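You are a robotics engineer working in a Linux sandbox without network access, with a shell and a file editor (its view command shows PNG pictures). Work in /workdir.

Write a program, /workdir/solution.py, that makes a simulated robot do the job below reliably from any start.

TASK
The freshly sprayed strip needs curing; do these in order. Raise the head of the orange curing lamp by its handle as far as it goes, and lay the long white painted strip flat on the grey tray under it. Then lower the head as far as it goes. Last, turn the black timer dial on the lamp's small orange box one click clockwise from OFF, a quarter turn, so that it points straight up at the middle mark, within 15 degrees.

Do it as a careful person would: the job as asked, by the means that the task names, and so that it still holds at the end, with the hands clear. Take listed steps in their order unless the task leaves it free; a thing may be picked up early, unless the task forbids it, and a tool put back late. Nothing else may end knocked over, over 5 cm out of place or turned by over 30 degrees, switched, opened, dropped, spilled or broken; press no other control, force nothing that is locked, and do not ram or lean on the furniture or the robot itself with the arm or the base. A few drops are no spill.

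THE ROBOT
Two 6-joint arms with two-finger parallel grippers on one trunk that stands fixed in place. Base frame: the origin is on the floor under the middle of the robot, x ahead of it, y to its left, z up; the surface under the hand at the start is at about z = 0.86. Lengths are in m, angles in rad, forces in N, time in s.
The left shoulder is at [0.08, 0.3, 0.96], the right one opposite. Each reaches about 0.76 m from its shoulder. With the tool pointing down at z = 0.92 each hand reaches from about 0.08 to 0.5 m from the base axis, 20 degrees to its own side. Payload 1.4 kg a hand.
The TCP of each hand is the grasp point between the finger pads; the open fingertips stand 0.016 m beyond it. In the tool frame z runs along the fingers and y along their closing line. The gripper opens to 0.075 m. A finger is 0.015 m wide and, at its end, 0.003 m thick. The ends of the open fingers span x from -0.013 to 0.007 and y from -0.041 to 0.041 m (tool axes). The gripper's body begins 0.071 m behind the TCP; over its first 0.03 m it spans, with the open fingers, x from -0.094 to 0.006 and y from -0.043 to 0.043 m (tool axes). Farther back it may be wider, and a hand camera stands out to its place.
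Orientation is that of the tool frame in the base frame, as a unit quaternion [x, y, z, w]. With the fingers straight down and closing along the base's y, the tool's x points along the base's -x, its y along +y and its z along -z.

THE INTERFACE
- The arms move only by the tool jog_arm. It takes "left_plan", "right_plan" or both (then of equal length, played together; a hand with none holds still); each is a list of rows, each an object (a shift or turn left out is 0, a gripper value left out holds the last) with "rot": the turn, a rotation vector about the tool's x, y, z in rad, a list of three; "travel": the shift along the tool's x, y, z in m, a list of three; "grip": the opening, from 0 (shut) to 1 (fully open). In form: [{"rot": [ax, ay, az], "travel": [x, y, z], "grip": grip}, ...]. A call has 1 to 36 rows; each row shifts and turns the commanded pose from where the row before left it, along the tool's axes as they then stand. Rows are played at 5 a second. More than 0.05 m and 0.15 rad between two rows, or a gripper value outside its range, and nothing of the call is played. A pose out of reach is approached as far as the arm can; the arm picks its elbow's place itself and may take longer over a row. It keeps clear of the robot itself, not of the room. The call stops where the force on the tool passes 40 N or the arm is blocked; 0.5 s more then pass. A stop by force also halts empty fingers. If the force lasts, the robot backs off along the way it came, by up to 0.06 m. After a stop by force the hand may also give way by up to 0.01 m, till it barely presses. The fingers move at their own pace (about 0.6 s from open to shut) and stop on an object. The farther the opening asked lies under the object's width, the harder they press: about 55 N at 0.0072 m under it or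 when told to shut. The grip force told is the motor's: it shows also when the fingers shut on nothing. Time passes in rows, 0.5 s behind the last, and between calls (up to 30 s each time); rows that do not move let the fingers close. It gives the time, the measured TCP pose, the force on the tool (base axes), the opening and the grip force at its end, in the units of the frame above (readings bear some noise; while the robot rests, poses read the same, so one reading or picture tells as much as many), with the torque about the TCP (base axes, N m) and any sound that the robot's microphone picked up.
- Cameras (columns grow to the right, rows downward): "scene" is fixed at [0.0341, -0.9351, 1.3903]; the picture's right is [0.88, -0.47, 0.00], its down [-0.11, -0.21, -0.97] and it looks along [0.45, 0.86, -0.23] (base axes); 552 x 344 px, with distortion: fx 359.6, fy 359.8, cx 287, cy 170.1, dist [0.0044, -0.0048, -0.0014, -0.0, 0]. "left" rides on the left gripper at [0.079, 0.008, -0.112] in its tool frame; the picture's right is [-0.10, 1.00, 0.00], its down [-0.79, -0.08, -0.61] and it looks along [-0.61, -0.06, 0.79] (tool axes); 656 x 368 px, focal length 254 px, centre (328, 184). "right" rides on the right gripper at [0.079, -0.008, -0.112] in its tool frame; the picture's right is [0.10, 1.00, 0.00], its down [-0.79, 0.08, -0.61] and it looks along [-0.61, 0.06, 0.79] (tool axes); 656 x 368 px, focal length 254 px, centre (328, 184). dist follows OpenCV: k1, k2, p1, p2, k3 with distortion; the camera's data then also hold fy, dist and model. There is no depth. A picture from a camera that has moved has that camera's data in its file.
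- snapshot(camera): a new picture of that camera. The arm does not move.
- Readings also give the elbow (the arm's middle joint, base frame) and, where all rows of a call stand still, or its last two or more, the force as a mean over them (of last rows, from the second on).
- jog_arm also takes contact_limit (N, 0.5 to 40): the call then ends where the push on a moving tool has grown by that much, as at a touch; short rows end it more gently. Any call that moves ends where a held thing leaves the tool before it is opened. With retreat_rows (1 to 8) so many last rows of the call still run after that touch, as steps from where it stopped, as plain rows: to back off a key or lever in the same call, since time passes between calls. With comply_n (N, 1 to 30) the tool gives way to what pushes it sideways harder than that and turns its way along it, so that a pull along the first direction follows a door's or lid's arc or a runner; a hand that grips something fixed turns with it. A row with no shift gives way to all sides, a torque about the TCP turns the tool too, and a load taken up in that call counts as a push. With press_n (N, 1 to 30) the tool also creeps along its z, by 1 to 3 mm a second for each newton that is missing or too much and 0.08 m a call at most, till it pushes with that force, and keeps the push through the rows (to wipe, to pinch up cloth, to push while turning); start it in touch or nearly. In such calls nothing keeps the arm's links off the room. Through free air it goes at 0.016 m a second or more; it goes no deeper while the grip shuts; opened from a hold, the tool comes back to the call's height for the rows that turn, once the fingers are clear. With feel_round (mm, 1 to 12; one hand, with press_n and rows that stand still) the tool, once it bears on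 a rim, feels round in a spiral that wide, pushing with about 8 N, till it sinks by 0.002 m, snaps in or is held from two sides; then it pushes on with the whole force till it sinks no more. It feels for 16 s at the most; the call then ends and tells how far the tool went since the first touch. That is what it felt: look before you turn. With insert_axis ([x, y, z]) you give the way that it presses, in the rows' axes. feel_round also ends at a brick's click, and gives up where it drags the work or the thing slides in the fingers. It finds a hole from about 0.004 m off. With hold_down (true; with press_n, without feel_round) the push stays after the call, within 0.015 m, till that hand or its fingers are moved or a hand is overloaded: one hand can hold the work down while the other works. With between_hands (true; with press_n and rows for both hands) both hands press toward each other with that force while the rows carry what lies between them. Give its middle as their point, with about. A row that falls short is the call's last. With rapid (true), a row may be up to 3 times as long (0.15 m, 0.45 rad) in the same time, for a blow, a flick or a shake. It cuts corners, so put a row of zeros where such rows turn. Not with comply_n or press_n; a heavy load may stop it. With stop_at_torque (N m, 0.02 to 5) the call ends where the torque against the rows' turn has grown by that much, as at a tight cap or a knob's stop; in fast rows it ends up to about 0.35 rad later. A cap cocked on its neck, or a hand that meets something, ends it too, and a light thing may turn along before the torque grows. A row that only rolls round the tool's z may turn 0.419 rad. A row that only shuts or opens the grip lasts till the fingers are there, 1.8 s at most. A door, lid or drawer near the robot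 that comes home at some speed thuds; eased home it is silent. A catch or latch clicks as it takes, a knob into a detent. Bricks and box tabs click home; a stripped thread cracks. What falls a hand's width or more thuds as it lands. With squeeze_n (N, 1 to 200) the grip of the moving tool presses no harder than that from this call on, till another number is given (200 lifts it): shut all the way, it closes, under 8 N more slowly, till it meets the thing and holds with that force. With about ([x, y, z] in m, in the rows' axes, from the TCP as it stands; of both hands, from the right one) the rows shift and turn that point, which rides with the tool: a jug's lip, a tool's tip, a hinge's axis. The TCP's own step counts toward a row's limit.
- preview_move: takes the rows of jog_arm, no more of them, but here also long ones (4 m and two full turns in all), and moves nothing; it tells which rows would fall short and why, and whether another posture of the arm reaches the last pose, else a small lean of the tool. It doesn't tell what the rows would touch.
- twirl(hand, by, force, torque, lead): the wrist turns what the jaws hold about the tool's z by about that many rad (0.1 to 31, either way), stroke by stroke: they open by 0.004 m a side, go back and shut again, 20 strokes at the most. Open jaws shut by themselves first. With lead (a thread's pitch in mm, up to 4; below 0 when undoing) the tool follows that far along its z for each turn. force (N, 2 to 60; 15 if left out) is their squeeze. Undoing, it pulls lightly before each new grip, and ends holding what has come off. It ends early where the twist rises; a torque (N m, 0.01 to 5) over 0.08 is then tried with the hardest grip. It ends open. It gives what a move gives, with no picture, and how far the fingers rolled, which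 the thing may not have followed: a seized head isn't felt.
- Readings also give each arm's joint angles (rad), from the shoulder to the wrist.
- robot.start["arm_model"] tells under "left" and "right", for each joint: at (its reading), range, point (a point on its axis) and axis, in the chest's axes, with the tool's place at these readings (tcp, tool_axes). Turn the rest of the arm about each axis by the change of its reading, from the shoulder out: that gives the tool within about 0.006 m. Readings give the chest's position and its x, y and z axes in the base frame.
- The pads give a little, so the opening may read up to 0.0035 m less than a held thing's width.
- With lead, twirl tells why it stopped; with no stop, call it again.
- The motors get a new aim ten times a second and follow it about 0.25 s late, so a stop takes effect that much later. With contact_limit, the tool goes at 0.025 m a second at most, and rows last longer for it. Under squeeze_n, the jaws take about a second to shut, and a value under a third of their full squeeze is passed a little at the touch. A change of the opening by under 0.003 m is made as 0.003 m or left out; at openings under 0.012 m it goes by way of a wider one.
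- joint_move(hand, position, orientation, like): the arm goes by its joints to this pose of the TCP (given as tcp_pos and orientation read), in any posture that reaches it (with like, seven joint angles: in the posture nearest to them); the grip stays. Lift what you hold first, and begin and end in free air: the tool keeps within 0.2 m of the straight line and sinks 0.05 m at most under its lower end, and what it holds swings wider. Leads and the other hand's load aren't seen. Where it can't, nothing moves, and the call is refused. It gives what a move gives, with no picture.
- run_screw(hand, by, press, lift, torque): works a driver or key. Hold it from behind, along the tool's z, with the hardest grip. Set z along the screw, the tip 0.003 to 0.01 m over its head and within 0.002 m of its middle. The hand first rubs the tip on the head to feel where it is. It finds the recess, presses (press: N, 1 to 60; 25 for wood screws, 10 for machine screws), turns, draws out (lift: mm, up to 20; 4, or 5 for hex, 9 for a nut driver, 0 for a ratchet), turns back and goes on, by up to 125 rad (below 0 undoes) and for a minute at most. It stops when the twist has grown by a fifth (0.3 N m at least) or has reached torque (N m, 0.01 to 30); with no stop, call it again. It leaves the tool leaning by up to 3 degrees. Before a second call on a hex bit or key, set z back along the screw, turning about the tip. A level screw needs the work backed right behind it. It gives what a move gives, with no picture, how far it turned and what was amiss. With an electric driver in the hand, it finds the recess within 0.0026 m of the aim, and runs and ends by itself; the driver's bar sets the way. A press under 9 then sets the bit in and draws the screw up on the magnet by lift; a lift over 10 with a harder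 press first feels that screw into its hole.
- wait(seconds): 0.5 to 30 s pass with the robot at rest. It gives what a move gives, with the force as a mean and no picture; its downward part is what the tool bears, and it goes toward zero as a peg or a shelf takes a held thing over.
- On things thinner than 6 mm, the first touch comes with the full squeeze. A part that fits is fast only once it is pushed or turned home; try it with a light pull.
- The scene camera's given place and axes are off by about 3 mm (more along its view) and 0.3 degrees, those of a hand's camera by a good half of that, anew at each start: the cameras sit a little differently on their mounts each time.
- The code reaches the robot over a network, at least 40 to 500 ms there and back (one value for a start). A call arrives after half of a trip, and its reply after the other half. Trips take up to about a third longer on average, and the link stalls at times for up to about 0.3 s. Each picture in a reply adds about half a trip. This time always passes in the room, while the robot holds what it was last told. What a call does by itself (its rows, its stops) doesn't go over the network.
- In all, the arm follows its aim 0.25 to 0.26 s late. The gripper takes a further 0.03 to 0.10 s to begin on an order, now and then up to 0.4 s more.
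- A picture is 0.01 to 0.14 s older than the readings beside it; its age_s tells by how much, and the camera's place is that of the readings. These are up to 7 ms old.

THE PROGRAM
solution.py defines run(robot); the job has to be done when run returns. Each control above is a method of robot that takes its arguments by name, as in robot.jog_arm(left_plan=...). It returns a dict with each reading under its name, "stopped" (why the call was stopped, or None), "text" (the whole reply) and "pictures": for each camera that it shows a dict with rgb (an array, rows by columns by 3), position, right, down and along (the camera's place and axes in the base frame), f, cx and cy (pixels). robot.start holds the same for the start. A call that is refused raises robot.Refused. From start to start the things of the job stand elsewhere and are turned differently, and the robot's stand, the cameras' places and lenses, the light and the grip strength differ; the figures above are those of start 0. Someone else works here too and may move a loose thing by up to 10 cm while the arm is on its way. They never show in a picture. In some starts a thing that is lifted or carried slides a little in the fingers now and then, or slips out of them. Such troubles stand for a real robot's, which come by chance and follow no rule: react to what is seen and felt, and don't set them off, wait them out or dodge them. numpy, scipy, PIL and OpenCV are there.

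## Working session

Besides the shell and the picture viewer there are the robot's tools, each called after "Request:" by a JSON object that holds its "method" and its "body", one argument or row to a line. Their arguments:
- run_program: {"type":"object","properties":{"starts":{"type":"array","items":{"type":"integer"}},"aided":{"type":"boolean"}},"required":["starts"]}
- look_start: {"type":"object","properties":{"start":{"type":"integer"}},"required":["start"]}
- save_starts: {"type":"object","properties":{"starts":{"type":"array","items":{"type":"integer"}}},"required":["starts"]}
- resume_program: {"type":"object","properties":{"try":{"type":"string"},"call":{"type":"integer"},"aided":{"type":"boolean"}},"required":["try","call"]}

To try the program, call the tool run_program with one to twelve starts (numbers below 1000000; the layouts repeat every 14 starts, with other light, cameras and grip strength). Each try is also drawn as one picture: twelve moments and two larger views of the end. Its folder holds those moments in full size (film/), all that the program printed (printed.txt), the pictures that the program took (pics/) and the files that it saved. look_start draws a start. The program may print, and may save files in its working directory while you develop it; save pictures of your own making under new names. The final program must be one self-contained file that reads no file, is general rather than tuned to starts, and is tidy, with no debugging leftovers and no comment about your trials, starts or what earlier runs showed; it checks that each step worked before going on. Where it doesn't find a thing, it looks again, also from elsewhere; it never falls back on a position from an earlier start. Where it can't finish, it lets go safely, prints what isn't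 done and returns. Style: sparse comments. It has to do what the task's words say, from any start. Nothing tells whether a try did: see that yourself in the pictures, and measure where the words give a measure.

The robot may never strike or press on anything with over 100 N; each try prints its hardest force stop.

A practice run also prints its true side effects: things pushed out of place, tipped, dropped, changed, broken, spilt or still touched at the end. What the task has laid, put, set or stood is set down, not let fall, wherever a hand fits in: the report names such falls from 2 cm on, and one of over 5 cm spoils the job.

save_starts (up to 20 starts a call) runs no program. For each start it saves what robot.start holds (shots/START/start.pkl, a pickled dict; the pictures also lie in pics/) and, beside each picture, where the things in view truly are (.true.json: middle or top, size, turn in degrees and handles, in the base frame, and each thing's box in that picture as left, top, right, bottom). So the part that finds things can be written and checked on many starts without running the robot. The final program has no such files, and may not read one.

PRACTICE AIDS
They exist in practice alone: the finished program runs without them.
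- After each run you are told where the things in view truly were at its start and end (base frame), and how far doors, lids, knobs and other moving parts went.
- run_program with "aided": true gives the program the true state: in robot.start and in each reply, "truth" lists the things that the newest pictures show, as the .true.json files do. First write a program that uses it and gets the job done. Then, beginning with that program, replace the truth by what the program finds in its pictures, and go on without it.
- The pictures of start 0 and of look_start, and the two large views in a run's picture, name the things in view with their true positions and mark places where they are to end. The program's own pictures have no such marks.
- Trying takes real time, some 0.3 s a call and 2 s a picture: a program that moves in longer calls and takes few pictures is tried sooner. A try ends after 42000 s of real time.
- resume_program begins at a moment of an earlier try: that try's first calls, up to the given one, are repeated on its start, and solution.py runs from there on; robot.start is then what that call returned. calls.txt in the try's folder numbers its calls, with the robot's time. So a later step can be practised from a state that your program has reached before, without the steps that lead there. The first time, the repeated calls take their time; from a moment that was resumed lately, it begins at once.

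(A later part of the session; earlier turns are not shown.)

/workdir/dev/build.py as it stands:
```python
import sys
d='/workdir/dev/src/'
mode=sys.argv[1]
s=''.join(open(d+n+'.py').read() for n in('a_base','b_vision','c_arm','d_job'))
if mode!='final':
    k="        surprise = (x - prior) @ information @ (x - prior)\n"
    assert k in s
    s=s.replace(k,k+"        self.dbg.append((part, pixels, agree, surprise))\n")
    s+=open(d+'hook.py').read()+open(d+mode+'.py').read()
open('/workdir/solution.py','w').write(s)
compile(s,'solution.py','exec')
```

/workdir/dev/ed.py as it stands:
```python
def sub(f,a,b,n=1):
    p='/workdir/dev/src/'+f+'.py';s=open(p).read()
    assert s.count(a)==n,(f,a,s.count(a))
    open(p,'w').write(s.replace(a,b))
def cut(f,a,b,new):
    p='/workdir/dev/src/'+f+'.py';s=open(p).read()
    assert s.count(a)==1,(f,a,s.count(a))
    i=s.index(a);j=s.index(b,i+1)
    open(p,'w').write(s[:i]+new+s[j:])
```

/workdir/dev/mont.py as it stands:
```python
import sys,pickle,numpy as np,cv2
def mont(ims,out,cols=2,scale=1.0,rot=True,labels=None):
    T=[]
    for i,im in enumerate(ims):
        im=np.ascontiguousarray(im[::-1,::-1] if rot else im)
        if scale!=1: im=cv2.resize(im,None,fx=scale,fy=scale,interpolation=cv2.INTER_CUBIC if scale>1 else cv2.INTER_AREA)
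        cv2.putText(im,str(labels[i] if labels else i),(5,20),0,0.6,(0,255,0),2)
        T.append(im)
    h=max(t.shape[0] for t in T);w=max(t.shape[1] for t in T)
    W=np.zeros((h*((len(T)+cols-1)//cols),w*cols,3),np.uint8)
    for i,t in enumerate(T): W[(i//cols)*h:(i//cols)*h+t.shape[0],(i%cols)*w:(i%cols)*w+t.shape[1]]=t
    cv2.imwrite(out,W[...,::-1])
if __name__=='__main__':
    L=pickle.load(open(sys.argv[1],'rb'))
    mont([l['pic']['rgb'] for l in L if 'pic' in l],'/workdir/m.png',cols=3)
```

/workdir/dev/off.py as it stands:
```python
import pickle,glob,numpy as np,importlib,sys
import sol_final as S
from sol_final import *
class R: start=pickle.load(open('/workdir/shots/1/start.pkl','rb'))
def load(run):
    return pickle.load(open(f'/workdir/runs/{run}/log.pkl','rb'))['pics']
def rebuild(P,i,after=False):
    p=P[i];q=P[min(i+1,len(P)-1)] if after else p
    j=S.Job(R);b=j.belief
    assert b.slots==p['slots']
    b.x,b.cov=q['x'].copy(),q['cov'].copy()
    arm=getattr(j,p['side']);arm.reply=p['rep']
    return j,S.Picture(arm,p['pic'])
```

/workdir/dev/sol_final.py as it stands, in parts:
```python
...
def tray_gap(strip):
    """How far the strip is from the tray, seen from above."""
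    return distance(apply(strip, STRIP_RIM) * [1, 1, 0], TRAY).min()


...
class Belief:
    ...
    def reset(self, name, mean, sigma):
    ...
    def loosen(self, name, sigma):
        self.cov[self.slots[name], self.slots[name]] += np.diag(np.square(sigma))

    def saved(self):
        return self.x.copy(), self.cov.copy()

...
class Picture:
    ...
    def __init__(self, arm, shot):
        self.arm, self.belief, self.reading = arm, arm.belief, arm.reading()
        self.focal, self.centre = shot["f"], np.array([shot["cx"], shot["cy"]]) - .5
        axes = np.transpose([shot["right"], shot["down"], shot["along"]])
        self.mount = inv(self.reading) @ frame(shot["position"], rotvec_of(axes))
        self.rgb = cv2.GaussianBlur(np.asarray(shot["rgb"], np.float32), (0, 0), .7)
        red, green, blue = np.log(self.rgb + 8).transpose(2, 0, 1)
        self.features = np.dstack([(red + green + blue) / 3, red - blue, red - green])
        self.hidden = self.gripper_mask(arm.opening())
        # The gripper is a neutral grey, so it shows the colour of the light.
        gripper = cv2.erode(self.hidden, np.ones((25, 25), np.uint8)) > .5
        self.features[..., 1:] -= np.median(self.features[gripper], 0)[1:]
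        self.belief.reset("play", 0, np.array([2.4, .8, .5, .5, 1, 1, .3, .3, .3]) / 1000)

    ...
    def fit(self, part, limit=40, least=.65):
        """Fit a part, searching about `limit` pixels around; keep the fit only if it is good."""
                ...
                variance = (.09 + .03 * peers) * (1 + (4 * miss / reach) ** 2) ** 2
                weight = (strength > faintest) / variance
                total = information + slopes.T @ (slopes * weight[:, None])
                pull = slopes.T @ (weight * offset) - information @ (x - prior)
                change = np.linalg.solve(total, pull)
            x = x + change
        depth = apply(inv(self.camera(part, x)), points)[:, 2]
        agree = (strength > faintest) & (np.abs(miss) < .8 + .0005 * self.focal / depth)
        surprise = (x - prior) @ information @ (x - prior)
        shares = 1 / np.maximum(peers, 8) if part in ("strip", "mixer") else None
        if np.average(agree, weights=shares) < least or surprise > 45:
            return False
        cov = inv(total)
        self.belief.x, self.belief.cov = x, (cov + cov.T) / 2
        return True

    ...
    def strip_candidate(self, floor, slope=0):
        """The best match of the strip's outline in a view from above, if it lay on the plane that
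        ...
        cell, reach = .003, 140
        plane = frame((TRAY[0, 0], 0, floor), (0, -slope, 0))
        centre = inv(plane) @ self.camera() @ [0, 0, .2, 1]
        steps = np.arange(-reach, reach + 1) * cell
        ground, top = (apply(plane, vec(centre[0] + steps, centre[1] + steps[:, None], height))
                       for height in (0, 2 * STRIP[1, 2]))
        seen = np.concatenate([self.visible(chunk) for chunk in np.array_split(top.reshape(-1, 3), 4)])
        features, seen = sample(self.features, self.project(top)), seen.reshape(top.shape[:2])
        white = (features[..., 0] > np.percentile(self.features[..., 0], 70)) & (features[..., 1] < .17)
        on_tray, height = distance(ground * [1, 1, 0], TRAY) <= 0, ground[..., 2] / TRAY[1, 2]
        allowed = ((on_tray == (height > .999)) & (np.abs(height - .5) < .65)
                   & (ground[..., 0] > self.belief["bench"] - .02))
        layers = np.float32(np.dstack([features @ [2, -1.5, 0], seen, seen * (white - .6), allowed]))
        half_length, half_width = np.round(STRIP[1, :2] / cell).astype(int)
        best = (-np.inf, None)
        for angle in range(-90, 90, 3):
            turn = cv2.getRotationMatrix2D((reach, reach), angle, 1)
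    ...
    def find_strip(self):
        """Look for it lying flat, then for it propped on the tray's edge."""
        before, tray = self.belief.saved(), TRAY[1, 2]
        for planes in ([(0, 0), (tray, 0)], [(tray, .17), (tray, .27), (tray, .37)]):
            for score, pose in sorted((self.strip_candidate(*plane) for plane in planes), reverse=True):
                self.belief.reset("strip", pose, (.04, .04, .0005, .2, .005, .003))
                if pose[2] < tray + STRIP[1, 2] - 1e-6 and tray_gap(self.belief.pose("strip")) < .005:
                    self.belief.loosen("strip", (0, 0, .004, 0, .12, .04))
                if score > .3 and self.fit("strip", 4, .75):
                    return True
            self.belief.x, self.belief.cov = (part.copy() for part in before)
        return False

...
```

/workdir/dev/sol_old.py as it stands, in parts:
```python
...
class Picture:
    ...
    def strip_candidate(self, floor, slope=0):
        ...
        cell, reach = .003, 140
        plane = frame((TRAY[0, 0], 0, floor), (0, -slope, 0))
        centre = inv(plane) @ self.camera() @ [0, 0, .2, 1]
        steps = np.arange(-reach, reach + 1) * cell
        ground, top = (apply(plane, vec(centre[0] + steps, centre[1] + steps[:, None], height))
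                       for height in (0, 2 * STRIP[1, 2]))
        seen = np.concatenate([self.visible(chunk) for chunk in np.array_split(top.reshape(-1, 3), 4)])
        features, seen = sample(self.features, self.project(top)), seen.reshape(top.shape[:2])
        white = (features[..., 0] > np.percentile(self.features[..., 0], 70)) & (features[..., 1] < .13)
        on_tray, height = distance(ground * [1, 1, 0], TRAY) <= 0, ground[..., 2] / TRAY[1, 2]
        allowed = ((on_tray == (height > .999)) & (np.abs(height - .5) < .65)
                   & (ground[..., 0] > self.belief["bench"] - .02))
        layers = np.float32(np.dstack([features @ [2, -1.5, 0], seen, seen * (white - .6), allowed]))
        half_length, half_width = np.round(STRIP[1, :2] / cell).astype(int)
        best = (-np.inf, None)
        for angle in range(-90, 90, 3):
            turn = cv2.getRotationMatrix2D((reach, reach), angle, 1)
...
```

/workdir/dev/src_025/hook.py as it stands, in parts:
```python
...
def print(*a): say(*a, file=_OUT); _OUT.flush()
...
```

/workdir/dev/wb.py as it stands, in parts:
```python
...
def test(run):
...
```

```bash
cd /workdir/dev && cat > d26.py <<'E'
from off import *
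import inspect
np.set_printoptions(precision=3,suppress=True)
src=open('sol_final.py').read()
k="        surprise = (x - prior) @ information @ (x - prior)\n"
exec(compile(src.replace(k,k+"        DBG.append((part, pixels, agree, surprise, strength, miss))\n"),'x','exec'),S.__dict__)
S.DBG=[]
run=sys.argv[1];P=load(run);ims=[]
for i in map(int,sys.argv[2:]):
    j,pic=rebuild(P,i);pic.fit('lamp');b=j.belief
    before=b.saved()
    for plane in [(0,0),(.0145,0),(.0145,.17)]:
        sc,pose=pic.strip_candidate(*plane)
        print(i,plane,'%.2f'%sc,np.array(pose))
        if plane==(0,0):
            b.reset("strip", pose, (.04, .04, .0005, .2, .005, .003))
            if S.tray_gap(b.pose('strip'))<.005: b.loosen("strip", (0, 0, .004, 0, .12, .04))
            ok=pic.fit('strip',4,.75);d=S.DBG[-1]
            print('   fit',ok,d[2].mean(),len(d[2]),d[3],b['strip'])
            im=P[i]['pic']['rgb'].copy()
            for u,g in zip(d[1],d[2]): cv2.circle(im,tuple((u*16).round().astype(int)),18,(0,90,255) if g else (255,0,255),-1,cv2.LINE_AA,4)
            ims.append(im)
            b.x,b.cov=(p.copy() for p in before)
from mont import mont
mont(ims,'/workdir/m.png',cols=2,scale=1)
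E
python3 d26.py 025_start26 14 16 18 22
```

```text
14 (0, 0) 0.18 [-0.177  0.033  0.009  1.466  0.     0.   ]
   fit True 1.0 82 0.05296168538997212 [-0.177  0.031  0.009  1.461  0.009 -0.001]
14 (0.0145, 0) 0.24 [-0.198  0.041  0.024  1.466  0.     0.   ]
14 (0.0145, 0.17) 0.11 [-0.182  0.031  0.015  1.466 -0.169 -0.018]
16 (0, 0) -0.11 [-0.021  0.274  0.009 -1.1   -0.     0.   ]
   fit False 0.43478260869565216 46 4.055216275497019 [-0.021  0.274  0.009 -1.1   -0.     0.   ]
16 (0.0145, 0) 0.14 [-0.196  0.029  0.024  1.466  0.     0.   ]
16 (0.0145, 0.17) -0.19 [-0.21  -0.206  0.01   0.576 -0.093 -0.143]
18 (0, 0) 0.20 [-0.181  0.026  0.009  1.466  0.     0.   ]
   fit True 1.0 82 0.05035920474224619 [-0.177  0.031  0.009  1.459  0.006  0.   ]
18 (0.0145, 0) 0.25 [-0.198  0.04   0.024  1.466  0.     0.   ]
18 (0.0145, 0.17) 0.16 [-0.181  0.03   0.015  1.518 -0.17  -0.009]
22 (0, 0) -0.07 [-0.195 -0.099  0.009  0.     0.     0.   ]
   fit False 0.21052631578947367 19 0.00033709180339043076 [-0.195 -0.099  0.009  0.     0.     0.   ]
22 (0.0145, 0) -0.08 [-0.197  0.015  0.024  1.466  0.     0.   ]
22 (0.0145, 0.17) 0.01 [-0.179  0.029  0.016  1.466 -0.169 -0.018]
```

View /workdir/m.png

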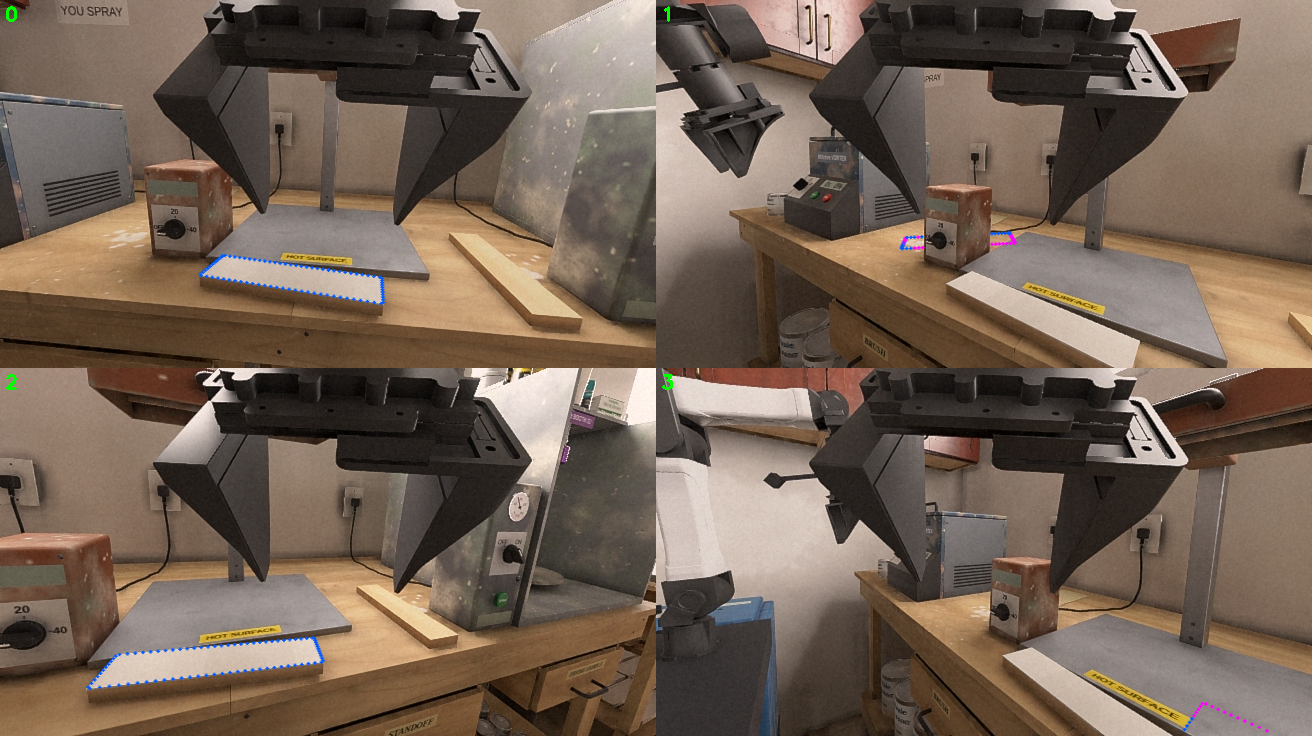

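```bash
cd /workdir/dev && python3 - <<'E'
from ed import *
sub('b_vision','''(tray, .27), (tray, .37)]):
''','''(tray, .27), (tray, .37)]):
            self.belief.reset("strip", 0, [1] * 6)
''')
E
python3 build.py final && cp ../solution.py sol_final.py && python3 - <<'E'
import re
s=open('sol_final.py').read()
s=s.replace("        self.features[..., 1:] -= np.median(self.features[gripper], 0)[1:]\n","").replace("(features[..., 1] < .17)","(features[..., 1] < .13)")
open('sol_old.py','w').write(s)
from wb import *
np.set_printoptions(precision=3,suppress=True)
for r in test('025_start26'): print(r)
E
```

```text
('025_start26', 6, 'l', np.True_, array([-0.059,  0.374,  0.01 ,  0.103]), array([-0.059,  0.374,  0.01 ,  0.103]))
('025_start26', 10, 'r', np.True_, array([-0.2  ,  0.052,  0.009, -1.547]), array([-0.2  ,  0.052,  0.009, -1.547]))
('025_start26', 14, 'r', np.True_, array([-0.177,  0.031,  0.009,  1.462]), array([-0.177,  0.031,  0.009,  1.462]))
('025_start26', 15, 'l', np.True_, array([-0.179,  0.03 ,  0.01 ,  1.452]), array([-0.179,  0.03 ,  0.01 ,  1.452]))
('025_start26', 16, 'r', np.True_, array([-0.178,  0.031,  0.009,  1.458]), array([-0.178,  0.031,  0.009,  1.458]))
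('025_start26', 17, 'l', True, None, None)
('025_start26', 18, 'r', np.True_, array([-0.177,  0.031,  0.009,  1.459]), array([-0.177,  0.031,  0.009,  1.459]))
('025_start26', 19, 'l', True, None, None)
('025_start26', 20, 'r', False, None, array([-0.178,  0.031,  0.009,  1.456]))
('025_start26', 21, 'l', True, None, None)
('025_start26', 22, 'r', False, None, array([-0.178,  0.033,  0.009,  1.449]))
('025_start26', 23, 'l', np.True_, array([-0.178,  0.028,  0.009,  1.453]), array([-0.178,  0.028,  0.009,  1.453]))
```

```bash
cd /workdir/dev && python3 build.py x4
```

```text
(no output)
```

Request:
{"method": "run_program", "body": {
  "starts": [38,39,40,41,42,43,44,45,46,47,48,49]
}}

```text
start 38: the program ran to its end; ended at 231 s after 133 calls; force stops 1, the hardest at 40 N; side effects: none; picture: runs/026_start38/film.png
truly, at the start (base frame, m): curing lamp head middle [0.679, -0.22, 1.206], slid to 0.055 (shut 0.0, open 0.1); sprayed toe strip middle [0.531, 0.24, 0.869], turned 147.0 degrees; curing tray top [0.64, -0.22, 0.875], turned -90.0 degrees; curing timer middle [0.509, 0.037, 0.92], turned to -0.0 degrees (shut 0.0, open 180.0); bare filler strip middle [0.56, -0.56, 0.869], turned -180.0 degrees; curing lamp middle [0.68, -0.164, 1.127], turned -90.0 degrees; paint mixer middle [0.64, 0.52, 0.995], turned -90.0 degrees; standoff drawer middle [0.573, -0.5, 0.674], slid to 0.0 (shut 0.0, open 0.32); brush drawer middle [0.573, 0.1, 0.674], slid to 0.0 (shut 0.0, open 0.32); paint mixer lid middle [0.678, 0.52, 1.14], turned to -0.0 degrees (shut 0.0, open 100.0); booth fan switch middle [0.429, -0.713, 1.025], turned to 0.0 degrees (shut 0.0, open 90.0)
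truly, at the end (base frame, m): curing lamp head middle [0.679, -0.22, 1.161], slid to 0.1 (shut 0.0, open 0.1); sprayed toe strip middle [0.638, -0.21, 0.884], turned 90.0 degrees; curing tray top [0.64, -0.22, 0.875], turned -90.0 degrees; curing timer middle [0.509, 0.037, 0.92], turned to 88.5 degrees (shut 0.0, open 180.0); curing lamp middle [0.68, -0.164, 1.127], turned -90.0 degrees
truly, parts that move: curing lamp head slides from 0 (shut) to 100 (open) mm: 55 at the start, 0 to 100 on the way, 100 at the end; curing timer turns from 0 (shut) to 180 (open) degrees: -0 at the start, -0 to 88.7 on the way, 88.5 at the end; standoff drawer slides from 0 (shut) to 320 (open) mm: 0 at the start, 0 to 0 on the way, 0 at the end; brush drawer slides from 0 (shut) to 320 (open) mm: 0 at the start, 0 to 0 on the way, 0 at the end; paint mixer lid turns from 0 (shut) to 100 (open) degrees: -0 at the start, -0 to -0 on the way, -0 at the end; booth fan switch turns from 0 (shut) to 90 (open) degrees: 0 at the start, 0 to 0 on the way, 0 at the end; mixer stop button slides from 0 (shut) to 4 (open) mm: -0 at the start, -0 to -0 on the way, -0 at the end; mixer start button slides from 0 (shut) to 4 (open) mm: -0 at the start, -0 to -0 on the way, -0 at the end

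start 39: the program ran to its end; ended at 278 s after 133 calls; force stops 0; side effects: none; picture: runs/026_start39/film.png
truly, at the start (base frame, m): curing lamp head middle [0.729, -0.22, 1.206], slid to 0.055 (shut 0.0, open 0.1); sprayed toe strip middle [0.687, 0.215, 0.869], turned -167.0 degrees; curing tray top [0.69, -0.22, 0.875], turned -90.0 degrees; curing timer middle [0.559, 0.037, 0.92], turned to -0.0 degrees (shut 0.0, open 180.0); mixer stop button middle [0.531, 0.43, 0.967], slid to -0.0 (shut 0.0, open 0.004); mixer start button middle [0.531, 0.5, 0.967], slid to -0.0 (shut 0.0, open 0.004); bare filler strip middle [0.61, -0.56, 0.869], turned -180.0 degrees; mix time dial middle [0.542, 0.62, 0.988], turned to 60.0 degrees (shut 0.0, open 120.0); brush drawer middle [0.623, 0.1, 0.674], slid to 0.0 (shut 0.0, open 0.32); standoff drawer middle [0.623, -0.5, 0.674], slid to 0.0 (shut 0.0, open 0.32); curing lamp middle [0.73, -0.164, 1.127], turned -90.0 degrees; paint mixer middle [0.69, 0.52, 0.995], turned -90.0 degrees; booth fan switch middle [0.479, -0.713, 1.025], turned to 0.0 degrees (shut 0.0, open 90.0)
truly, at the end (base frame, m): curing lamp head middle [0.729, -0.22, 1.161], slid to 0.1 (shut 0.0, open 0.1); sprayed toe strip middle [0.688, -0.204, 0.884], turned 90.0 degrees; curing tray top [0.69, -0.22, 0.875], turned -90.0 degrees; curing timer middle [0.559, 0.037, 0.92], turned to 87.9 degrees (shut 0.0, open 180.0); mixer stop button middle [0.531, 0.43, 0.967], slid to -0.0 (shut 0.0, open 0.004); mixer start button middle [0.531, 0.5, 0.967], slid to -0.0 (shut 0.0, open 0.004)
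truly, parts that move: curing lamp head slides from 0 (shut) to 100 (open) mm: 55 at the start, 0 to 100 on the way, 100 at the end; curing timer turns from 0 (shut) to 180 (open) degrees: -0 at the start, -0 to 88 on the way, 87.9 at the end; mixer stop button slides from 0 (shut) to 4 (open) mm: -0 at the start, -0 to -0 on the way, -0 at the end; mixer start button slides from 0 (shut) to 4 (open) mm: -0 at the start, -0 to -0 on the way, -0 at the end; mix time dial turns from 0 (shut) to 120 (open) degrees: 60 at the start, 60 to 60 on the way, 60 at the end; brush drawer slides from 0 (shut) to 320 (open) mm: 0 at the start, 0 to 0 on the way, 0 at the end; standoff drawer slides from 0 (shut) to 320 (open) mm: 0 at the start, 0 to 0 on the way, 0 at the end; booth fan switch turns from 0 (shut) to 90 (open) degrees: 0 at the start, 0 to 0 on the way, 0 at the end

start 40: the program ran to its end; ended at 264 s after 144 calls; force stops 2, the hardest at 40 N; side effects: none; picture: runs/026_start40/film.png
truly, at the start (base frame, m): curing lamp head middle [0.729, -0.22, 1.206], slid to 0.055 (shut 0.0, open 0.1); sprayed toe strip middle [0.63, 0.154, 0.869], turned -174.0 degrees; curing tray top [0.69, -0.22, 0.875], turned -90.0 degrees; curing timer middle [0.559, 0.037, 0.92], turned to -0.0 degrees (shut 0.0, open 180.0); mixer stop button middle [0.531, 0.43, 0.967], slid to -0.0 (shut 0.0, open 0.004); mixer start button middle [0.531, 0.5, 0.967], slid to -0.0 (shut 0.0, open 0.004); bare filler strip middle [0.61, -0.56, 0.869], turned -180.0 degrees; brush drawer middle [0.623, 0.1, 0.674], slid to 0.0 (shut 0.0, open 0.32); mix time dial middle [0.542, 0.62, 0.988], turned to 60.0 degrees (shut 0.0, open 120.0); standoff drawer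 middle [0.623, -0.5, 0.674], slid to 0.0 (shut 0.0, open 0.32); curing lamp middle [0.73, -0.164, 1.127], turned -90.0 degrees; paint mixer middle [0.69, 0.52, 0.995], turned -90.0 degrees; spray button middle [0.485, -0.713, 0.93], slid to -0.0 (shut 0.0, open 0.004); booth fan switch middle [0.479, -0.713, 1.025], turned to 0.0 degrees (shut 0.0, open 90.0)
truly, at the end (base frame, m): curing lamp head middle [0.729, -0.22, 1.161], slid to 0.1 (shut 0.0, open 0.1); sprayed toe strip middle [0.686, -0.206, 0.884], turned 90.0 degrees; curing tray top [0.69, -0.22, 0.875], turned -90.0 degrees; curing timer middle [0.559, 0.037, 0.92], turned to 89.2 degrees (shut 0.0, open 180.0); mixer stop button middle [0.531, 0.43, 0.967], slid to -0.0 (shut 0.0, open 0.004); mixer start button middle [0.531, 0.5, 0.967], slid to -0.0 (shut 0.0, open 0.004)
truly, parts that move: curing lamp head slides from 0 (shut) to 100 (open) mm: 55 at the start, 0 to 100 on the way, 100 at the end; curing timer turns from 0 (shut) to 180 (open) degrees: -0 at the start, -0 to 89.4 on the way, 89.2 at the end; mixer stop button slides from 0 (shut) to 4 (open) mm: -0 at the start, -0 to -0 on the way, -0 at the end; mixer start button slides from 0 (shut) to 4 (open) mm: -0 at the start, -0 to -0 on the way, -0 at the end; brush drawer slides from 0 (shut) to 320 (open) mm: 0 at the start, 0 to 0 on the way, 0 at the end; mix time dial turns from 0 (shut) to 120 (open) degrees: 60 at the start, 60 to 60 on the way, 60 at the end; standoff drawer slides from 0 (shut) to 320 (open) mm: 0 at the start, 0 to 0 on the way, 0 at the end; spray button slides from 0 (shut) to 4 (open) mm: -0 at the start, -0 to -0 on the way, -0 at the end

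start 41: the program ran to its end; ended at 256 s after 135 calls; force stops 1, the hardest at 40 N; side effects: none; picture: runs/026_start41/film.png
truly, at the start (base frame, m): curing lamp head middle [0.679, -0.22, 1.206], slid to 0.055 (shut 0.0, open 0.1); sprayed toe strip middle [0.563, 0.224, 0.869], turned 38.0 degrees; curing timer middle [0.509, 0.037, 0.92], turned to -0.0 degrees (shut 0.0, open 180.0); mixer stop button middle [0.481, 0.43, 0.967], slid to -0.0 (shut 0.0, open 0.004); mixer start button middle [0.481, 0.5, 0.967], slid to -0.0 (shut 0.0, open 0.004); bare filler strip middle [0.56, -0.56, 0.869], turned -180.0 degrees; curing lamp middle [0.68, -0.164, 1.127], turned -90.0 degrees; paint mixer middle [0.64, 0.52, 0.995], turned -90.0 degrees; standoff drawer middle [0.573, -0.5, 0.674], slid to 0.0 (shut 0.0, open 0.32); brush drawer middle [0.573, 0.1, 0.674], slid to 0.0 (shut 0.0, open 0.32); mix time dial middle [0.492, 0.62, 0.988], turned to 60.0 degrees (shut 0.0, open 120.0); spray button middle [0.435, -0.713, 0.93], slid to -0.0 (shut 0.0, open 0.004); paint mixer lid middle [0.678, 0.52, 1.14], turned to -0.0 degrees (shut 0.0, open 100.0); booth fan switch middle [0.429, -0.713, 1.025], turned to 0.0 degrees (shut 0.0, open 90.0)
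truly, at the end (base frame, m): curing lamp head middle [0.679, -0.22, 1.161], slid to 0.1 (shut 0.0, open 0.1); sprayed toe strip middle [0.638, -0.215, 0.884], turned -90.0 degrees; curing tray top [0.64, -0.22, 0.875], turned -90.0 degrees; curing timer middle [0.509, 0.037, 0.92], turned to 88.3 degrees (shut 0.0, open 180.0); curing lamp middle [0.68, -0.164, 1.127], turned -90.0 degrees; mix time dial middle [0.492, 0.62, 0.988], turned to 60.0 degrees (shut 0.0, open 120.0)
truly, parts that move: curing lamp head slides from 0 (shut) to 100 (open) mm: 55 at the start, 0 to 100 on the way, 100 at the end; curing timer turns from 0 (shut) to 180 (open) degrees: -0 at the start, -0 to 88.4 on the way, 88.3 at the end; mixer stop button slides from 0 (shut) to 4 (open) mm: -0 at the start, -0 to -0 on the way, -0 at the end; mixer start button slides from 0 (shut) to 4 (open) mm: -0 at the start, -0 to -0 on the way, -0 at the end; standoff drawer slides from 0 (shut) to 320 (open) mm: 0 at the start, 0 to 0 on the way, 0 at the end; brush drawer slides from 0 (shut) to 320 (open) mm: 0 at the start, 0 to 0 on the way, 0 at the end; mix time dial turns from 0 (shut) to 120 (open) degrees: 60 at the start, 60 to 60 on the way, 60 at the end; spray button slides from 0 (shut) to 4 (open) mm: -0 at the start, -0 to -0 on the way, -0 at the end

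start 42: the program ran to its end; ended at 256 s after 130 calls; force stops 0; side effects: none; picture: runs/026_start42/film.png
truly, at the start (base frame, m): curing lamp head middle [0.679, -0.22, 1.206], slid to 0.055 (shut 0.0, open 0.1); sprayed toe strip middle [0.551, 0.237, 0.869], turned 140.0 degrees; curing tray top [0.64, -0.22, 0.875], turned -90.0 degrees; curing timer middle [0.509, 0.037, 0.92], turned to -0.0 degrees (shut 0.0, open 180.0); bare filler strip middle [0.56, -0.56, 0.869], turned -180.0 degrees; curing lamp middle [0.68, -0.164, 1.127], turned -90.0 degrees; paint mixer middle [0.64, 0.52, 0.995], turned -90.0 degrees; standoff drawer middle [0.573, -0.5, 0.674], slid to 0.0 (shut 0.0, open 0.32); brush drawer middle [0.573, 0.1, 0.674], slid to 0.0 (shut 0.0, open 0.32); mix time dial middle [0.492, 0.62, 0.988], turned to 60.0 degrees (shut 0.0, open 120.0); paint mixer lid middle [0.678, 0.52, 1.14], turned to -0.0 degrees (shut 0.0, open 100.0); booth fan switch middle [0.429, -0.713, 1.025], turned to 0.0 degrees (shut 0.0, open 90.0)
truly, at the end (base frame, m): curing lamp head middle [0.679, -0.22, 1.161], slid to 0.1 (shut 0.0, open 0.1); sprayed toe strip middle [0.638, -0.213, 0.884], turned 90.0 degrees; curing tray top [0.64, -0.22, 0.875], turned -90.0 degrees; curing timer middle [0.509, 0.037, 0.92], turned to 90.3 degrees (shut 0.0, open 180.0); mixer stop button middle [0.481, 0.43, 0.967], slid to -0.0 (shut 0.0, open 0.004); mixer start button middle [0.481, 0.5, 0.967], slid to -0.0 (shut 0.0, open 0.004); curing lamp middle [0.68, -0.164, 1.127], turned -90.0 degrees; mix time dial middle [0.492, 0.62, 0.988], turned to 60.0 degrees (shut 0.0, open 120.0)
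truly, parts that move: curing lamp head slides from 0 (shut) to 100 (open) mm: 55 at the start, 0 to 100 on the way, 100 at the end; curing timer turns from 0 (shut) to 180 (open) degrees: -0 at the start, -0 to 90.5 on the way, 90.3 at the end; standoff drawer slides from 0 (shut) to 320 (open) mm: 0 at the start, 0 to 0 on the way, 0 at the end; brush drawer slides from 0 (shut) to 320 (open) mm: 0 at the start, 0 to 0 on the way, 0 at the end; mix time dial turns from 0 (shut) to 120 (open) degrees: 60 at the start, 60 to 60 on the way, 60 at the end; paint mixer lid turns from 0 (shut) to 100 (open) degrees: -0 at the start, -0 to -0 on the way, -0 at the end; booth fan switch turns from 0 (shut) to 90 (open) degrees: 0 at the start, 0 to 0 on the way, 0 at the end; mixer stop button slides from 0 (shut) to 4 (open) mm: -0 at the start, -0 to -0 on the way, -0 at the end

start 43: the program ran to its end; ended at 237 s after 133 calls; force stops 1, the hardest at 40 N; side effects: none; picture: runs/026_start43/film.png
truly, at the start (base frame, m): curing lamp head middle [0.629, -0.22, 1.206], slid to 0.055 (shut 0.0, open 0.1); sprayed toe strip middle [0.485, 0.24, 0.869], turned -177.0 degrees; curing tray top [0.59, -0.22, 0.875], turned -90.0 degrees; curing timer middle [0.459, 0.037, 0.92], turned to -0.0 degrees (shut 0.0, open 180.0); mixer stop button middle [0.431, 0.43, 0.967], slid to -0.0 (shut 0.0, open 0.004); mixer start button middle [0.431, 0.5, 0.967], slid to -0.0 (shut 0.0, open 0.004); bare filler strip middle [0.51, -0.56, 0.869], turned -180.0 degrees; curing lamp middle [0.63, -0.164, 1.127], turned -90.0 degrees; standoff drawer middle [0.523, -0.5, 0.674], slid to 0.0 (shut 0.0, open 0.32); brush drawer middle [0.523, 0.1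, 0.674], slid to 0.0 (shut 0.0, open 0.32); mix time dial middle [0.442, 0.62, 0.988], turned to 60.0 degrees (shut 0.0, open 120.0); paint mixer middle [0.59, 0.52, 0.995], turned -90.0 degrees; spray button middle [0.385, -0.713, 0.93], slid to -0.0 (shut 0.0, open 0.004)
truly, at the end (base frame, m): curing lamp head middle [0.629, -0.22, 1.161], slid to 0.1 (shut 0.0, open 0.1); sprayed toe strip middle [0.586, -0.221, 0.884], turned 90.0 degrees; curing tray top [0.59, -0.22, 0.875], turned -90.0 degrees; curing timer middle [0.459, 0.037, 0.92], turned to 88.0 degrees (shut 0.0, open 180.0); mixer stop button middle [0.431, 0.43, 0.967], slid to -0.0 (shut 0.0, open 0.004); mixer start button middle [0.431, 0.5, 0.967], slid to -0.0 (shut 0.0, open 0.004); curing lamp middle [0.63, -0.164, 1.127], turned -90.0 degrees; mix time dial middle [0.442, 0.62, 0.988], turned to 60.0 degrees (shut 0.0, open 120.0); bare filler strip middle [0.51, -0.56, 0.869], turned -180.0 degrees; paint mixer middle [0.59, 0.52, 0.995], turned -90.0 degrees; paint mixer lid middle [0.628, 0.52, 1.14], turned to -0.0 degrees (shut 0.0, open 100.0)
truly, parts that move: curing lamp head slides from 0 (shut) to 100 (open) mm: 55 at the start, 0 to 100 on the way, 100 at the end; curing timer turns from 0 (shut) to 180 (open) degrees: -0 at the start, -0 to 88.3 on the way, 88 at the end; mixer stop button slides from 0 (shut) to 4 (open) mm: -0 at the start, -0 to -0 on the way, -0 at the end; mixer start button slides from 0 (shut) to 4 (open) mm: -0 at the start, -0 to -0 on the way, -0 at the end; standoff drawer slides from 0 (shut) to 320 (open) mm: 0 at the start, 0 to 0 on the way, 0 at the end; brush drawer slides from 0 (shut) to 320 (open) mm: 0 at the start, 0 to 0 on the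 way, 0 at the end; mix time dial turns from 0 (shut) to 120 (open) degrees: 60 at the start, 60 to 60 on the way, 60 at the end; spray button slides from 0 (shut) to 4 (open) mm: -0 at the start, -0 to -0 on the way, -0 at the end

start 44: the program ran to its end; ended at 367 s after 184 calls; force stops 1, the hardest at 40 N; side effects: none; picture: runs/026_start44/film.png
truly, at the start (base frame, m): curing lamp head middle [0.729, -0.17, 1.206], slid to 0.055 (shut 0.0, open 0.1); sprayed toe strip middle [0.6, 0.257, 0.869], turned -10.0 degrees; curing tray top [0.69, -0.17, 0.875], turned -90.0 degrees; curing timer middle [0.559, 0.087, 0.92], turned to -0.0 degrees (shut 0.0, open 180.0); bare filler strip middle [0.61, -0.51, 0.869], turned -180.0 degrees; brush drawer middle [0.623, 0.15, 0.674], slid to 0.0 (shut 0.0, open 0.32); standoff drawer middle [0.623, -0.45, 0.674], slid to 0.0 (shut 0.0, open 0.32); spray button middle [0.485, -0.663, 0.93], slid to -0.0 (shut 0.0, open 0.004); booth fan switch middle [0.479, -0.663, 1.025], turned to 0.0 degrees (shut 0.0, open 90.0); curing lamp middle [0.73, -0.114, 1.127], turned -90.0 degrees; paint mixer middle [0.69, 0.57, 0.995], turned -90.0 degrees
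truly, at the end (base frame, m): curing lamp head middle [0.729, -0.17, 1.161], slid to 0.1 (shut 0.0, open 0.1); sprayed toe strip middle [0.689, -0.156, 0.884], turned -90.0 degrees; curing tray top [0.69, -0.17, 0.875], turned -90.0 degrees; curing timer middle [0.559, 0.087, 0.92], turned to 87.9 degrees (shut 0.0, open 180.0); mixer stop button middle [0.531, 0.48, 0.967], slid to -0.0 (shut 0.0, open 0.004); mixer start button middle [0.531, 0.55, 0.967], slid to -0.0 (shut 0.0, open 0.004)
truly, parts that move: curing lamp head slides from 0 (shut) to 100 (open) mm: 55 at the start, 0 to 100 on the way, 100 at the end; curing timer turns from 0 (shut) to 180 (open) degrees: -0 at the start, -0 to 88.3 on the way, 87.9 at the end; brush drawer slides from 0 (shut) to 320 (open) mm: 0 at the start, 0 to 0 on the way, 0 at the end; standoff drawer slides from 0 (shut) to 320 (open) mm: 0 at the start, 0 to 0 on the way, 0 at the end; spray button slides from 0 (shut) to 4 (open) mm: -0 at the start, -0 to -0 on the way, -0 at the end; booth fan switch turns from 0 (shut) to 90 (open) degrees: 0 at the start, 0 to 0 on the way, 0 at the end; mixer stop button slides from 0 (shut) to 4 (open) mm: -0 at the start, -0 to -0 on the way, -0 at the end; mixer start button slides from 0 (shut) to 4 (open) mm: -0 at the start, -0 to -0 on the way, -0 at the end

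start 45: the program ran to its end; ended at 224 s after 130 calls; force stops 0; side effects: none; picture: runs/026_start45/film.png
truly, at the start (base frame, m): curing lamp head middle [0.679, -0.22, 1.206], slid to 0.055 (shut 0.0, open 0.1); sprayed toe strip middle [0.532, 0.253, 0.869], turned 33.0 degrees; curing tray top [0.64, -0.22, 0.875], turned -90.0 degrees; curing timer middle [0.509, 0.037, 0.92], turned to -0.0 degrees (shut 0.0, open 180.0); mixer stop button middle [0.481, 0.43, 0.967], slid to -0.0 (shut 0.0, open 0.004); bare filler strip middle [0.56, -0.56, 0.869], turned -180.0 degrees; curing lamp middle [0.68, -0.164, 1.127], turned -90.0 degrees; paint mixer middle [0.64, 0.52, 0.995], turned -90.0 degrees; standoff drawer middle [0.573, -0.5, 0.674], slid to 0.0 (shut 0.0, open 0.32); brush drawer middle [0.573, 0.1, 0.674], slid to 0.0 (shut 0.0, open 0.32); paint mixer lid middle [0.678, 0.52, 1.14], turned to -0.0 degrees (shut 0.0, open 100.0); booth fan switch middle [0.429, -0.713, 1.025], turned to 0.0 degrees (shut 0.0, open 90.0)
truly, at the end (base frame, m): curing lamp head middle [0.679, -0.22, 1.161], slid to 0.1 (shut 0.0, open 0.1); sprayed toe strip middle [0.638, -0.216, 0.884], turned -90.0 degrees; curing tray top [0.64, -0.22, 0.875], turned -90.0 degrees; curing timer middle [0.509, 0.037, 0.92], turned to 88.1 degrees (shut 0.0, open 180.0); curing lamp middle [0.68, -0.164, 1.127], turned -90.0 degrees; mix time dial middle [0.492, 0.62, 0.988], turned to 60.0 degrees (shut 0.0, open 120.0)
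truly, parts that move: curing lamp head slides from 0 (shut) to 100 (open) mm: 55 at the start, 0 to 100 on the way, 100 at the end; curing timer turns from 0 (shut) to 180 (open) degrees: -0 at the start, -0 to 88.3 on the way, 88.1 at the end; mixer stop button slides from 0 (shut) to 4 (open) mm: -0 at the start, -0 to -0 on the way, -0 at the end; standoff drawer slides from 0 (shut) to 320 (open) mm: 0 at the start, 0 to 0 on the way, 0 at the end; brush drawer slides from 0 (shut) to 320 (open) mm: 0 at the start, 0 to 0 on the way, 0 at the end; paint mixer lid turns from 0 (shut) to 100 (open) degrees: -0 at the start, -0 to -0 on the way, -0 at the end; booth fan switch turns from 0 (shut) to 90 (open) degrees: 0 at the start, 0 to 0 on the way, 0 at the end; mixer start button slides from 0 (shut) to 4 (open) mm: -0 at the start, -0 to -0 on the way, -0 at the end

start 46: the program ran to its end; ended at 236 s after 137 calls; force stops 3, the hardest at 40 N; side effects: none; picture: runs/026_start46/film.png
truly, at the start (base frame, m): curing lamp head middle [0.679, -0.22, 1.206], slid to 0.055 (shut 0.0, open 0.1); sprayed toe strip middle [0.573, 0.219, 0.869], turned 144.0 degrees; curing tray top [0.64, -0.22, 0.875], turned -90.0 degrees; curing timer middle [0.509, 0.037, 0.92], turned to -0.0 degrees (shut 0.0, open 180.0); mixer stop button middle [0.481, 0.43, 0.967], slid to -0.0 (shut 0.0, open 0.004); mixer start button middle [0.481, 0.5, 0.967], slid to -0.0 (shut 0.0, open 0.004); bare filler strip middle [0.56, -0.56, 0.869], turned -180.0 degrees; curing lamp middle [0.68, -0.164, 1.127], turned -90.0 degrees; brush drawer middle [0.573, 0.1, 0.674], slid to 0.0 (shut 0.0, open 0.32); paint mixer middle [0.64, 0.52, 0.995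], turned -90.0 degrees; standoff drawer middle [0.573, -0.5, 0.674], slid to 0.0 (shut 0.0, open 0.32); mix time dial middle [0.492, 0.62, 0.988], turned to 60.0 degrees (shut 0.0, open 120.0); spray button middle [0.435, -0.713, 0.93], slid to -0.0 (shut 0.0, open 0.004); paint mixer lid middle [0.678, 0.52, 1.14], turned to -0.0 degrees (shut 0.0, open 100.0); booth fan switch middle [0.429, -0.713, 1.025], turned to 0.0 degrees (shut 0.0, open 90.0)
truly, at the end (base frame, m): curing lamp head middle [0.679, -0.22, 1.161], slid to 0.1 (shut 0.0, open 0.1); sprayed toe strip middle [0.638, -0.212, 0.884], turned 90.0 degrees; curing tray top [0.64, -0.22, 0.875], turned -90.0 degrees; curing timer middle [0.509, 0.037, 0.92], turned to 88.3 degrees (shut 0.0, open 180.0); mixer stop button middle [0.481, 0.43, 0.967], slid to -0.0 (shut 0.0, open 0.004); mixer start button middle [0.481, 0.5, 0.967], slid to -0.0 (shut 0.0, open 0.004); curing lamp middle [0.68, -0.164, 1.127], turned -90.0 degrees; mix time dial middle [0.492, 0.62, 0.988], turned to 60.0 degrees (shut 0.0, open 120.0)
truly, parts that move: curing lamp head slides from 0 (shut) to 100 (open) mm: 55 at the start, 0.1 to 100 on the way, 100 at the end; curing timer turns from 0 (shut) to 180 (open) degrees: -0 at the start, -0 to 88.6 on the way, 88.3 at the end; mixer stop button slides from 0 (shut) to 4 (open) mm: -0 at the start, -0 to -0 on the way, -0 at the end; mixer start button slides from 0 (shut) to 4 (open) mm: -0 at the start, -0 to -0 on the way, -0 at the end; brush drawer slides from 0 (shut) to 320 (open) mm: 0 at the start, 0 to 0 on the way, 0 at the end; standoff drawer slides from 0 (shut) to 320 (open) mm: 0 at the start, 0 to 0 on the way, 0 at the end; mix time dial turns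 from 0 (shut) to 120 (open) degrees: 60 at the start, 60 to 60 on the way, 60 at the end; spray button slides from 0 (shut) to 4 (open) mm: -0 at the start, -0 to -0 on the way, -0 at the end

start 47: the program ran to its end; ended at 259 s after 133 calls; force stops 1, the hardest at 40 N; side effects: none; picture: runs/026_start47/film.png
truly, at the start (base frame, m): curing lamp head middle [0.729, -0.17, 1.206], slid to 0.055 (shut 0.0, open 0.1); sprayed toe strip middle [0.552, 0.29, 0.869], turned 15.0 degrees; curing tray top [0.69, -0.17, 0.875], turned -90.0 degrees; curing timer middle [0.559, 0.087, 0.92], turned to -0.0 degrees (shut 0.0, open 180.0); bare filler strip middle [0.61, -0.51, 0.869], turned -180.0 degrees; standoff drawer middle [0.623, -0.45, 0.674], slid to 0.0 (shut 0.0, open 0.32); brush drawer middle [0.623, 0.15, 0.674], slid to 0.0 (shut 0.0, open 0.32); spray button middle [0.485, -0.663, 0.93], slid to -0.0 (shut 0.0, open 0.004); booth fan switch middle [0.479, -0.663, 1.025], turned to 0.0 degrees (shut 0.0, open 90.0); curing lamp middle [0.73, -0.114, 1.127], turned -90.0 degrees; paint mixer middle [0.69, 0.57, 0.995], turned -90.0 degrees
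truly, at the end (base frame, m): curing lamp head middle [0.729, -0.17, 1.161], slid to 0.1 (shut 0.0, open 0.1); sprayed toe strip middle [0.688, -0.158, 0.884], turned -90.0 degrees; curing tray top [0.69, -0.17, 0.875], turned -90.0 degrees; curing timer middle [0.559, 0.087, 0.92], turned to 88.6 degrees (shut 0.0, open 180.0)
truly, parts that move: curing lamp head slides from 0 (shut) to 100 (open) mm: 55 at the start, 0 to 100 on the way, 100 at the end; curing timer turns from 0 (shut) to 180 (open) degrees: -0 at the start, -0 to 88.9 on the way, 88.6 at the end; standoff drawer slides from 0 (shut) to 320 (open) mm: 0 at the start, 0 to 0 on the way, 0 at the end; brush drawer slides from 0 (shut) to 320 (open) mm: 0 at the start, 0 to 0 on the way, 0 at the end; spray button slides from 0 (shut) to 4 (open) mm: -0 at the start, -0 to -0 on the way, -0 at the end; booth fan switch turns from 0 (shut) to 90 (open) degrees: 0 at the start, 0 to 0 on the way, 0 at the end; mixer stop button slides from 0 (shut) to 4 (open) mm: -0 at the start, -0 to -0 on the way, -0 at the end; mixer start button slides from 0 (shut) to 4 (open) mm: -0 at the start, -0 to -0 on the way, -0 at the end

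start 48: the program ran to its end; ended at 264 s after 145 calls; force stops 2, the hardest at 40 N; side effects: none; picture: runs/026_start48/film.png
truly, at the start (base frame, m): curing lamp head middle [0.679, -0.17, 1.206], slid to 0.055 (shut 0.0, open 0.1); sprayed toe strip middle [0.618, 0.284, 0.869], turned -163.0 degrees; curing tray top [0.64, -0.17, 0.875], turned -90.0 degrees; curing timer middle [0.509, 0.087, 0.92], turned to -0.0 degrees (shut 0.0, open 180.0); mixer stop button middle [0.481, 0.48, 0.967], slid to -0.0 (shut 0.0, open 0.004); bare filler strip middle [0.56, -0.51, 0.869], turned -180.0 degrees; mixer start button middle [0.481, 0.55, 0.967], slid to -0.0 (shut 0.0, open 0.004); standoff drawer middle [0.573, -0.45, 0.674], slid to 0.0 (shut 0.0, open 0.32); brush drawer middle [0.573, 0.15, 0.674], slid to 0.0 (shut 0.0, open 0.32); curing lamp middle [0.68, -0.114, 1.127], turned -90.0 degrees; spray button middle [0.435, -0.663, 0.93], slid to -0.0 (shut 0.0, open 0.004); paint mixer middle [0.64, 0.57, 0.995], turned -90.0 degrees; booth fan switch middle [0.429, -0.663, 1.025], turned to 0.0 degrees (shut 0.0, open 90.0)
truly, at the end (base frame, m): curing lamp head middle [0.679, -0.17, 1.161], slid to 0.1 (shut 0.0, open 0.1); sprayed toe strip middle [0.638, -0.166, 0.884], turned 90.0 degrees; curing tray top [0.64, -0.17, 0.875], turned -90.0 degrees; curing timer middle [0.509, 0.087, 0.92], turned to 89.0 degrees (shut 0.0, open 180.0); mixer stop button middle [0.481, 0.48, 0.967], slid to -0.0 (shut 0.0, open 0.004); mixer start button middle [0.481, 0.55, 0.967], slid to -0.0 (shut 0.0, open 0.004); bare filler strip middle [0.56, -0.51, 0.869], turned -180.0 degrees; curing lamp middle [0.68, -0.114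, 1.127], turned -90.0 degrees; booth fan switch middle [0.429, -0.663, 1.025], turned to 0.0 degrees (shut 0.0, open 90.0)
truly, parts that move: curing lamp head slides from 0 (shut) to 100 (open) mm: 55 at the start, 0.3 to 100 on the way, 100 at the end; curing timer turns from 0 (shut) to 180 (open) degrees: -0 at the start, -0 to 89.2 on the way, 89 at the end; mixer stop button slides from 0 (shut) to 4 (open) mm: -0 at the start, -0 to -0 on the way, -0 at the end; mixer start button slides from 0 (shut) to 4 (open) mm: -0 at the start, -0 to -0 on the way, -0 at the end; standoff drawer slides from 0 (shut) to 320 (open) mm: 0 at the start, 0 to 0 on the way, 0 at the end; brush drawer slides from 0 (shut) to 320 (open) mm: 0 at the start, 0 to 0 on the way, 0 at the end; spray button slides from 0 (shut) to 4 (open) mm: -0 at the start, -0 to -0 on the way, -0 at the end; booth fan switch turns from 0 (shut) to 90 (open) degrees: 0 at the start, 0 to 0 on the way, 0 at the end

start 49: the program ran to its end; ended at 291 s after 180 calls; force stops 4, the hardest at 40 N; side effects: none; picture: runs/026_start49/film.png
truly, at the start (base frame, m): curing lamp head middle [0.729, -0.17, 1.206], slid to 0.055 (shut 0.0, open 0.1); sprayed toe strip middle [0.643, 0.301, 0.869], turned 174.0 degrees; curing tray top [0.69, -0.17, 0.875], turned -90.0 degrees; curing timer middle [0.559, 0.087, 0.92], turned to -0.0 degrees (shut 0.0, open 180.0); bare filler strip middle [0.61, -0.51, 0.869], turned -180.0 degrees; brush drawer middle [0.623, 0.15, 0.674], slid to 0.0 (shut 0.0, open 0.32); standoff drawer middle [0.623, -0.45, 0.674], slid to 0.0 (shut 0.0, open 0.32); spray button middle [0.485, -0.663, 0.93], slid to -0.0 (shut 0.0, open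 0.004); booth fan switch middle [0.479, -0.663, 1.025], turned to 0.0 degrees (shut 0.0, open 90.0); curing lamp middle [0.73, -0.114, 1.127], turned -90.0 degrees; paint mixer middle [0.69, 0.57, 0.995], turned -90.0 degrees
truly, at the end (base frame, m): curing lamp head middle [0.729, -0.17, 1.161], slid to 0.1 (shut 0.0, open 0.1); sprayed toe strip middle [0.686, -0.16, 0.884], turned 90.0 degrees; curing tray top [0.69, -0.17, 0.875], turned -90.0 degrees; curing timer middle [0.559, 0.087, 0.92], turned to 88.0 degrees (shut 0.0, open 180.0)
truly, parts that move: curing lamp head slides from 0 (shut) to 100 (open) mm: 55 at the start, 0 to 100 on the way, 100 at the end; curing timer turns from 0 (shut) to 180 (open) degrees: -0 at the start, -0 to 88.2 on the way, 88 at the end; brush drawer slides from 0 (shut) to 320 (open) mm: 0 at the start, 0 to 0 on the way, 0 at the end; standoff drawer slides from 0 (shut) to 320 (open) mm: 0 at the start, 0 to 0 on the way, 0 at the end; spray button slides from 0 (shut) to 4 (open) mm: -0 at the start, -0 to -0 on the way, -0 at the end; booth fan switch turns from 0 (shut) to 90 (open) degrees: 0 at the start, 0 to 0 on the way, 0 at the end; mixer stop button slides from 0 (shut) to 4 (open) mm: -0 at the start, -0 to -0 on the way, -0 at the end; mixer start button slides from 0 (shut) to 4 (open) mm: -0 at the start, -0 to -0 on the way, -0 at the end
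```

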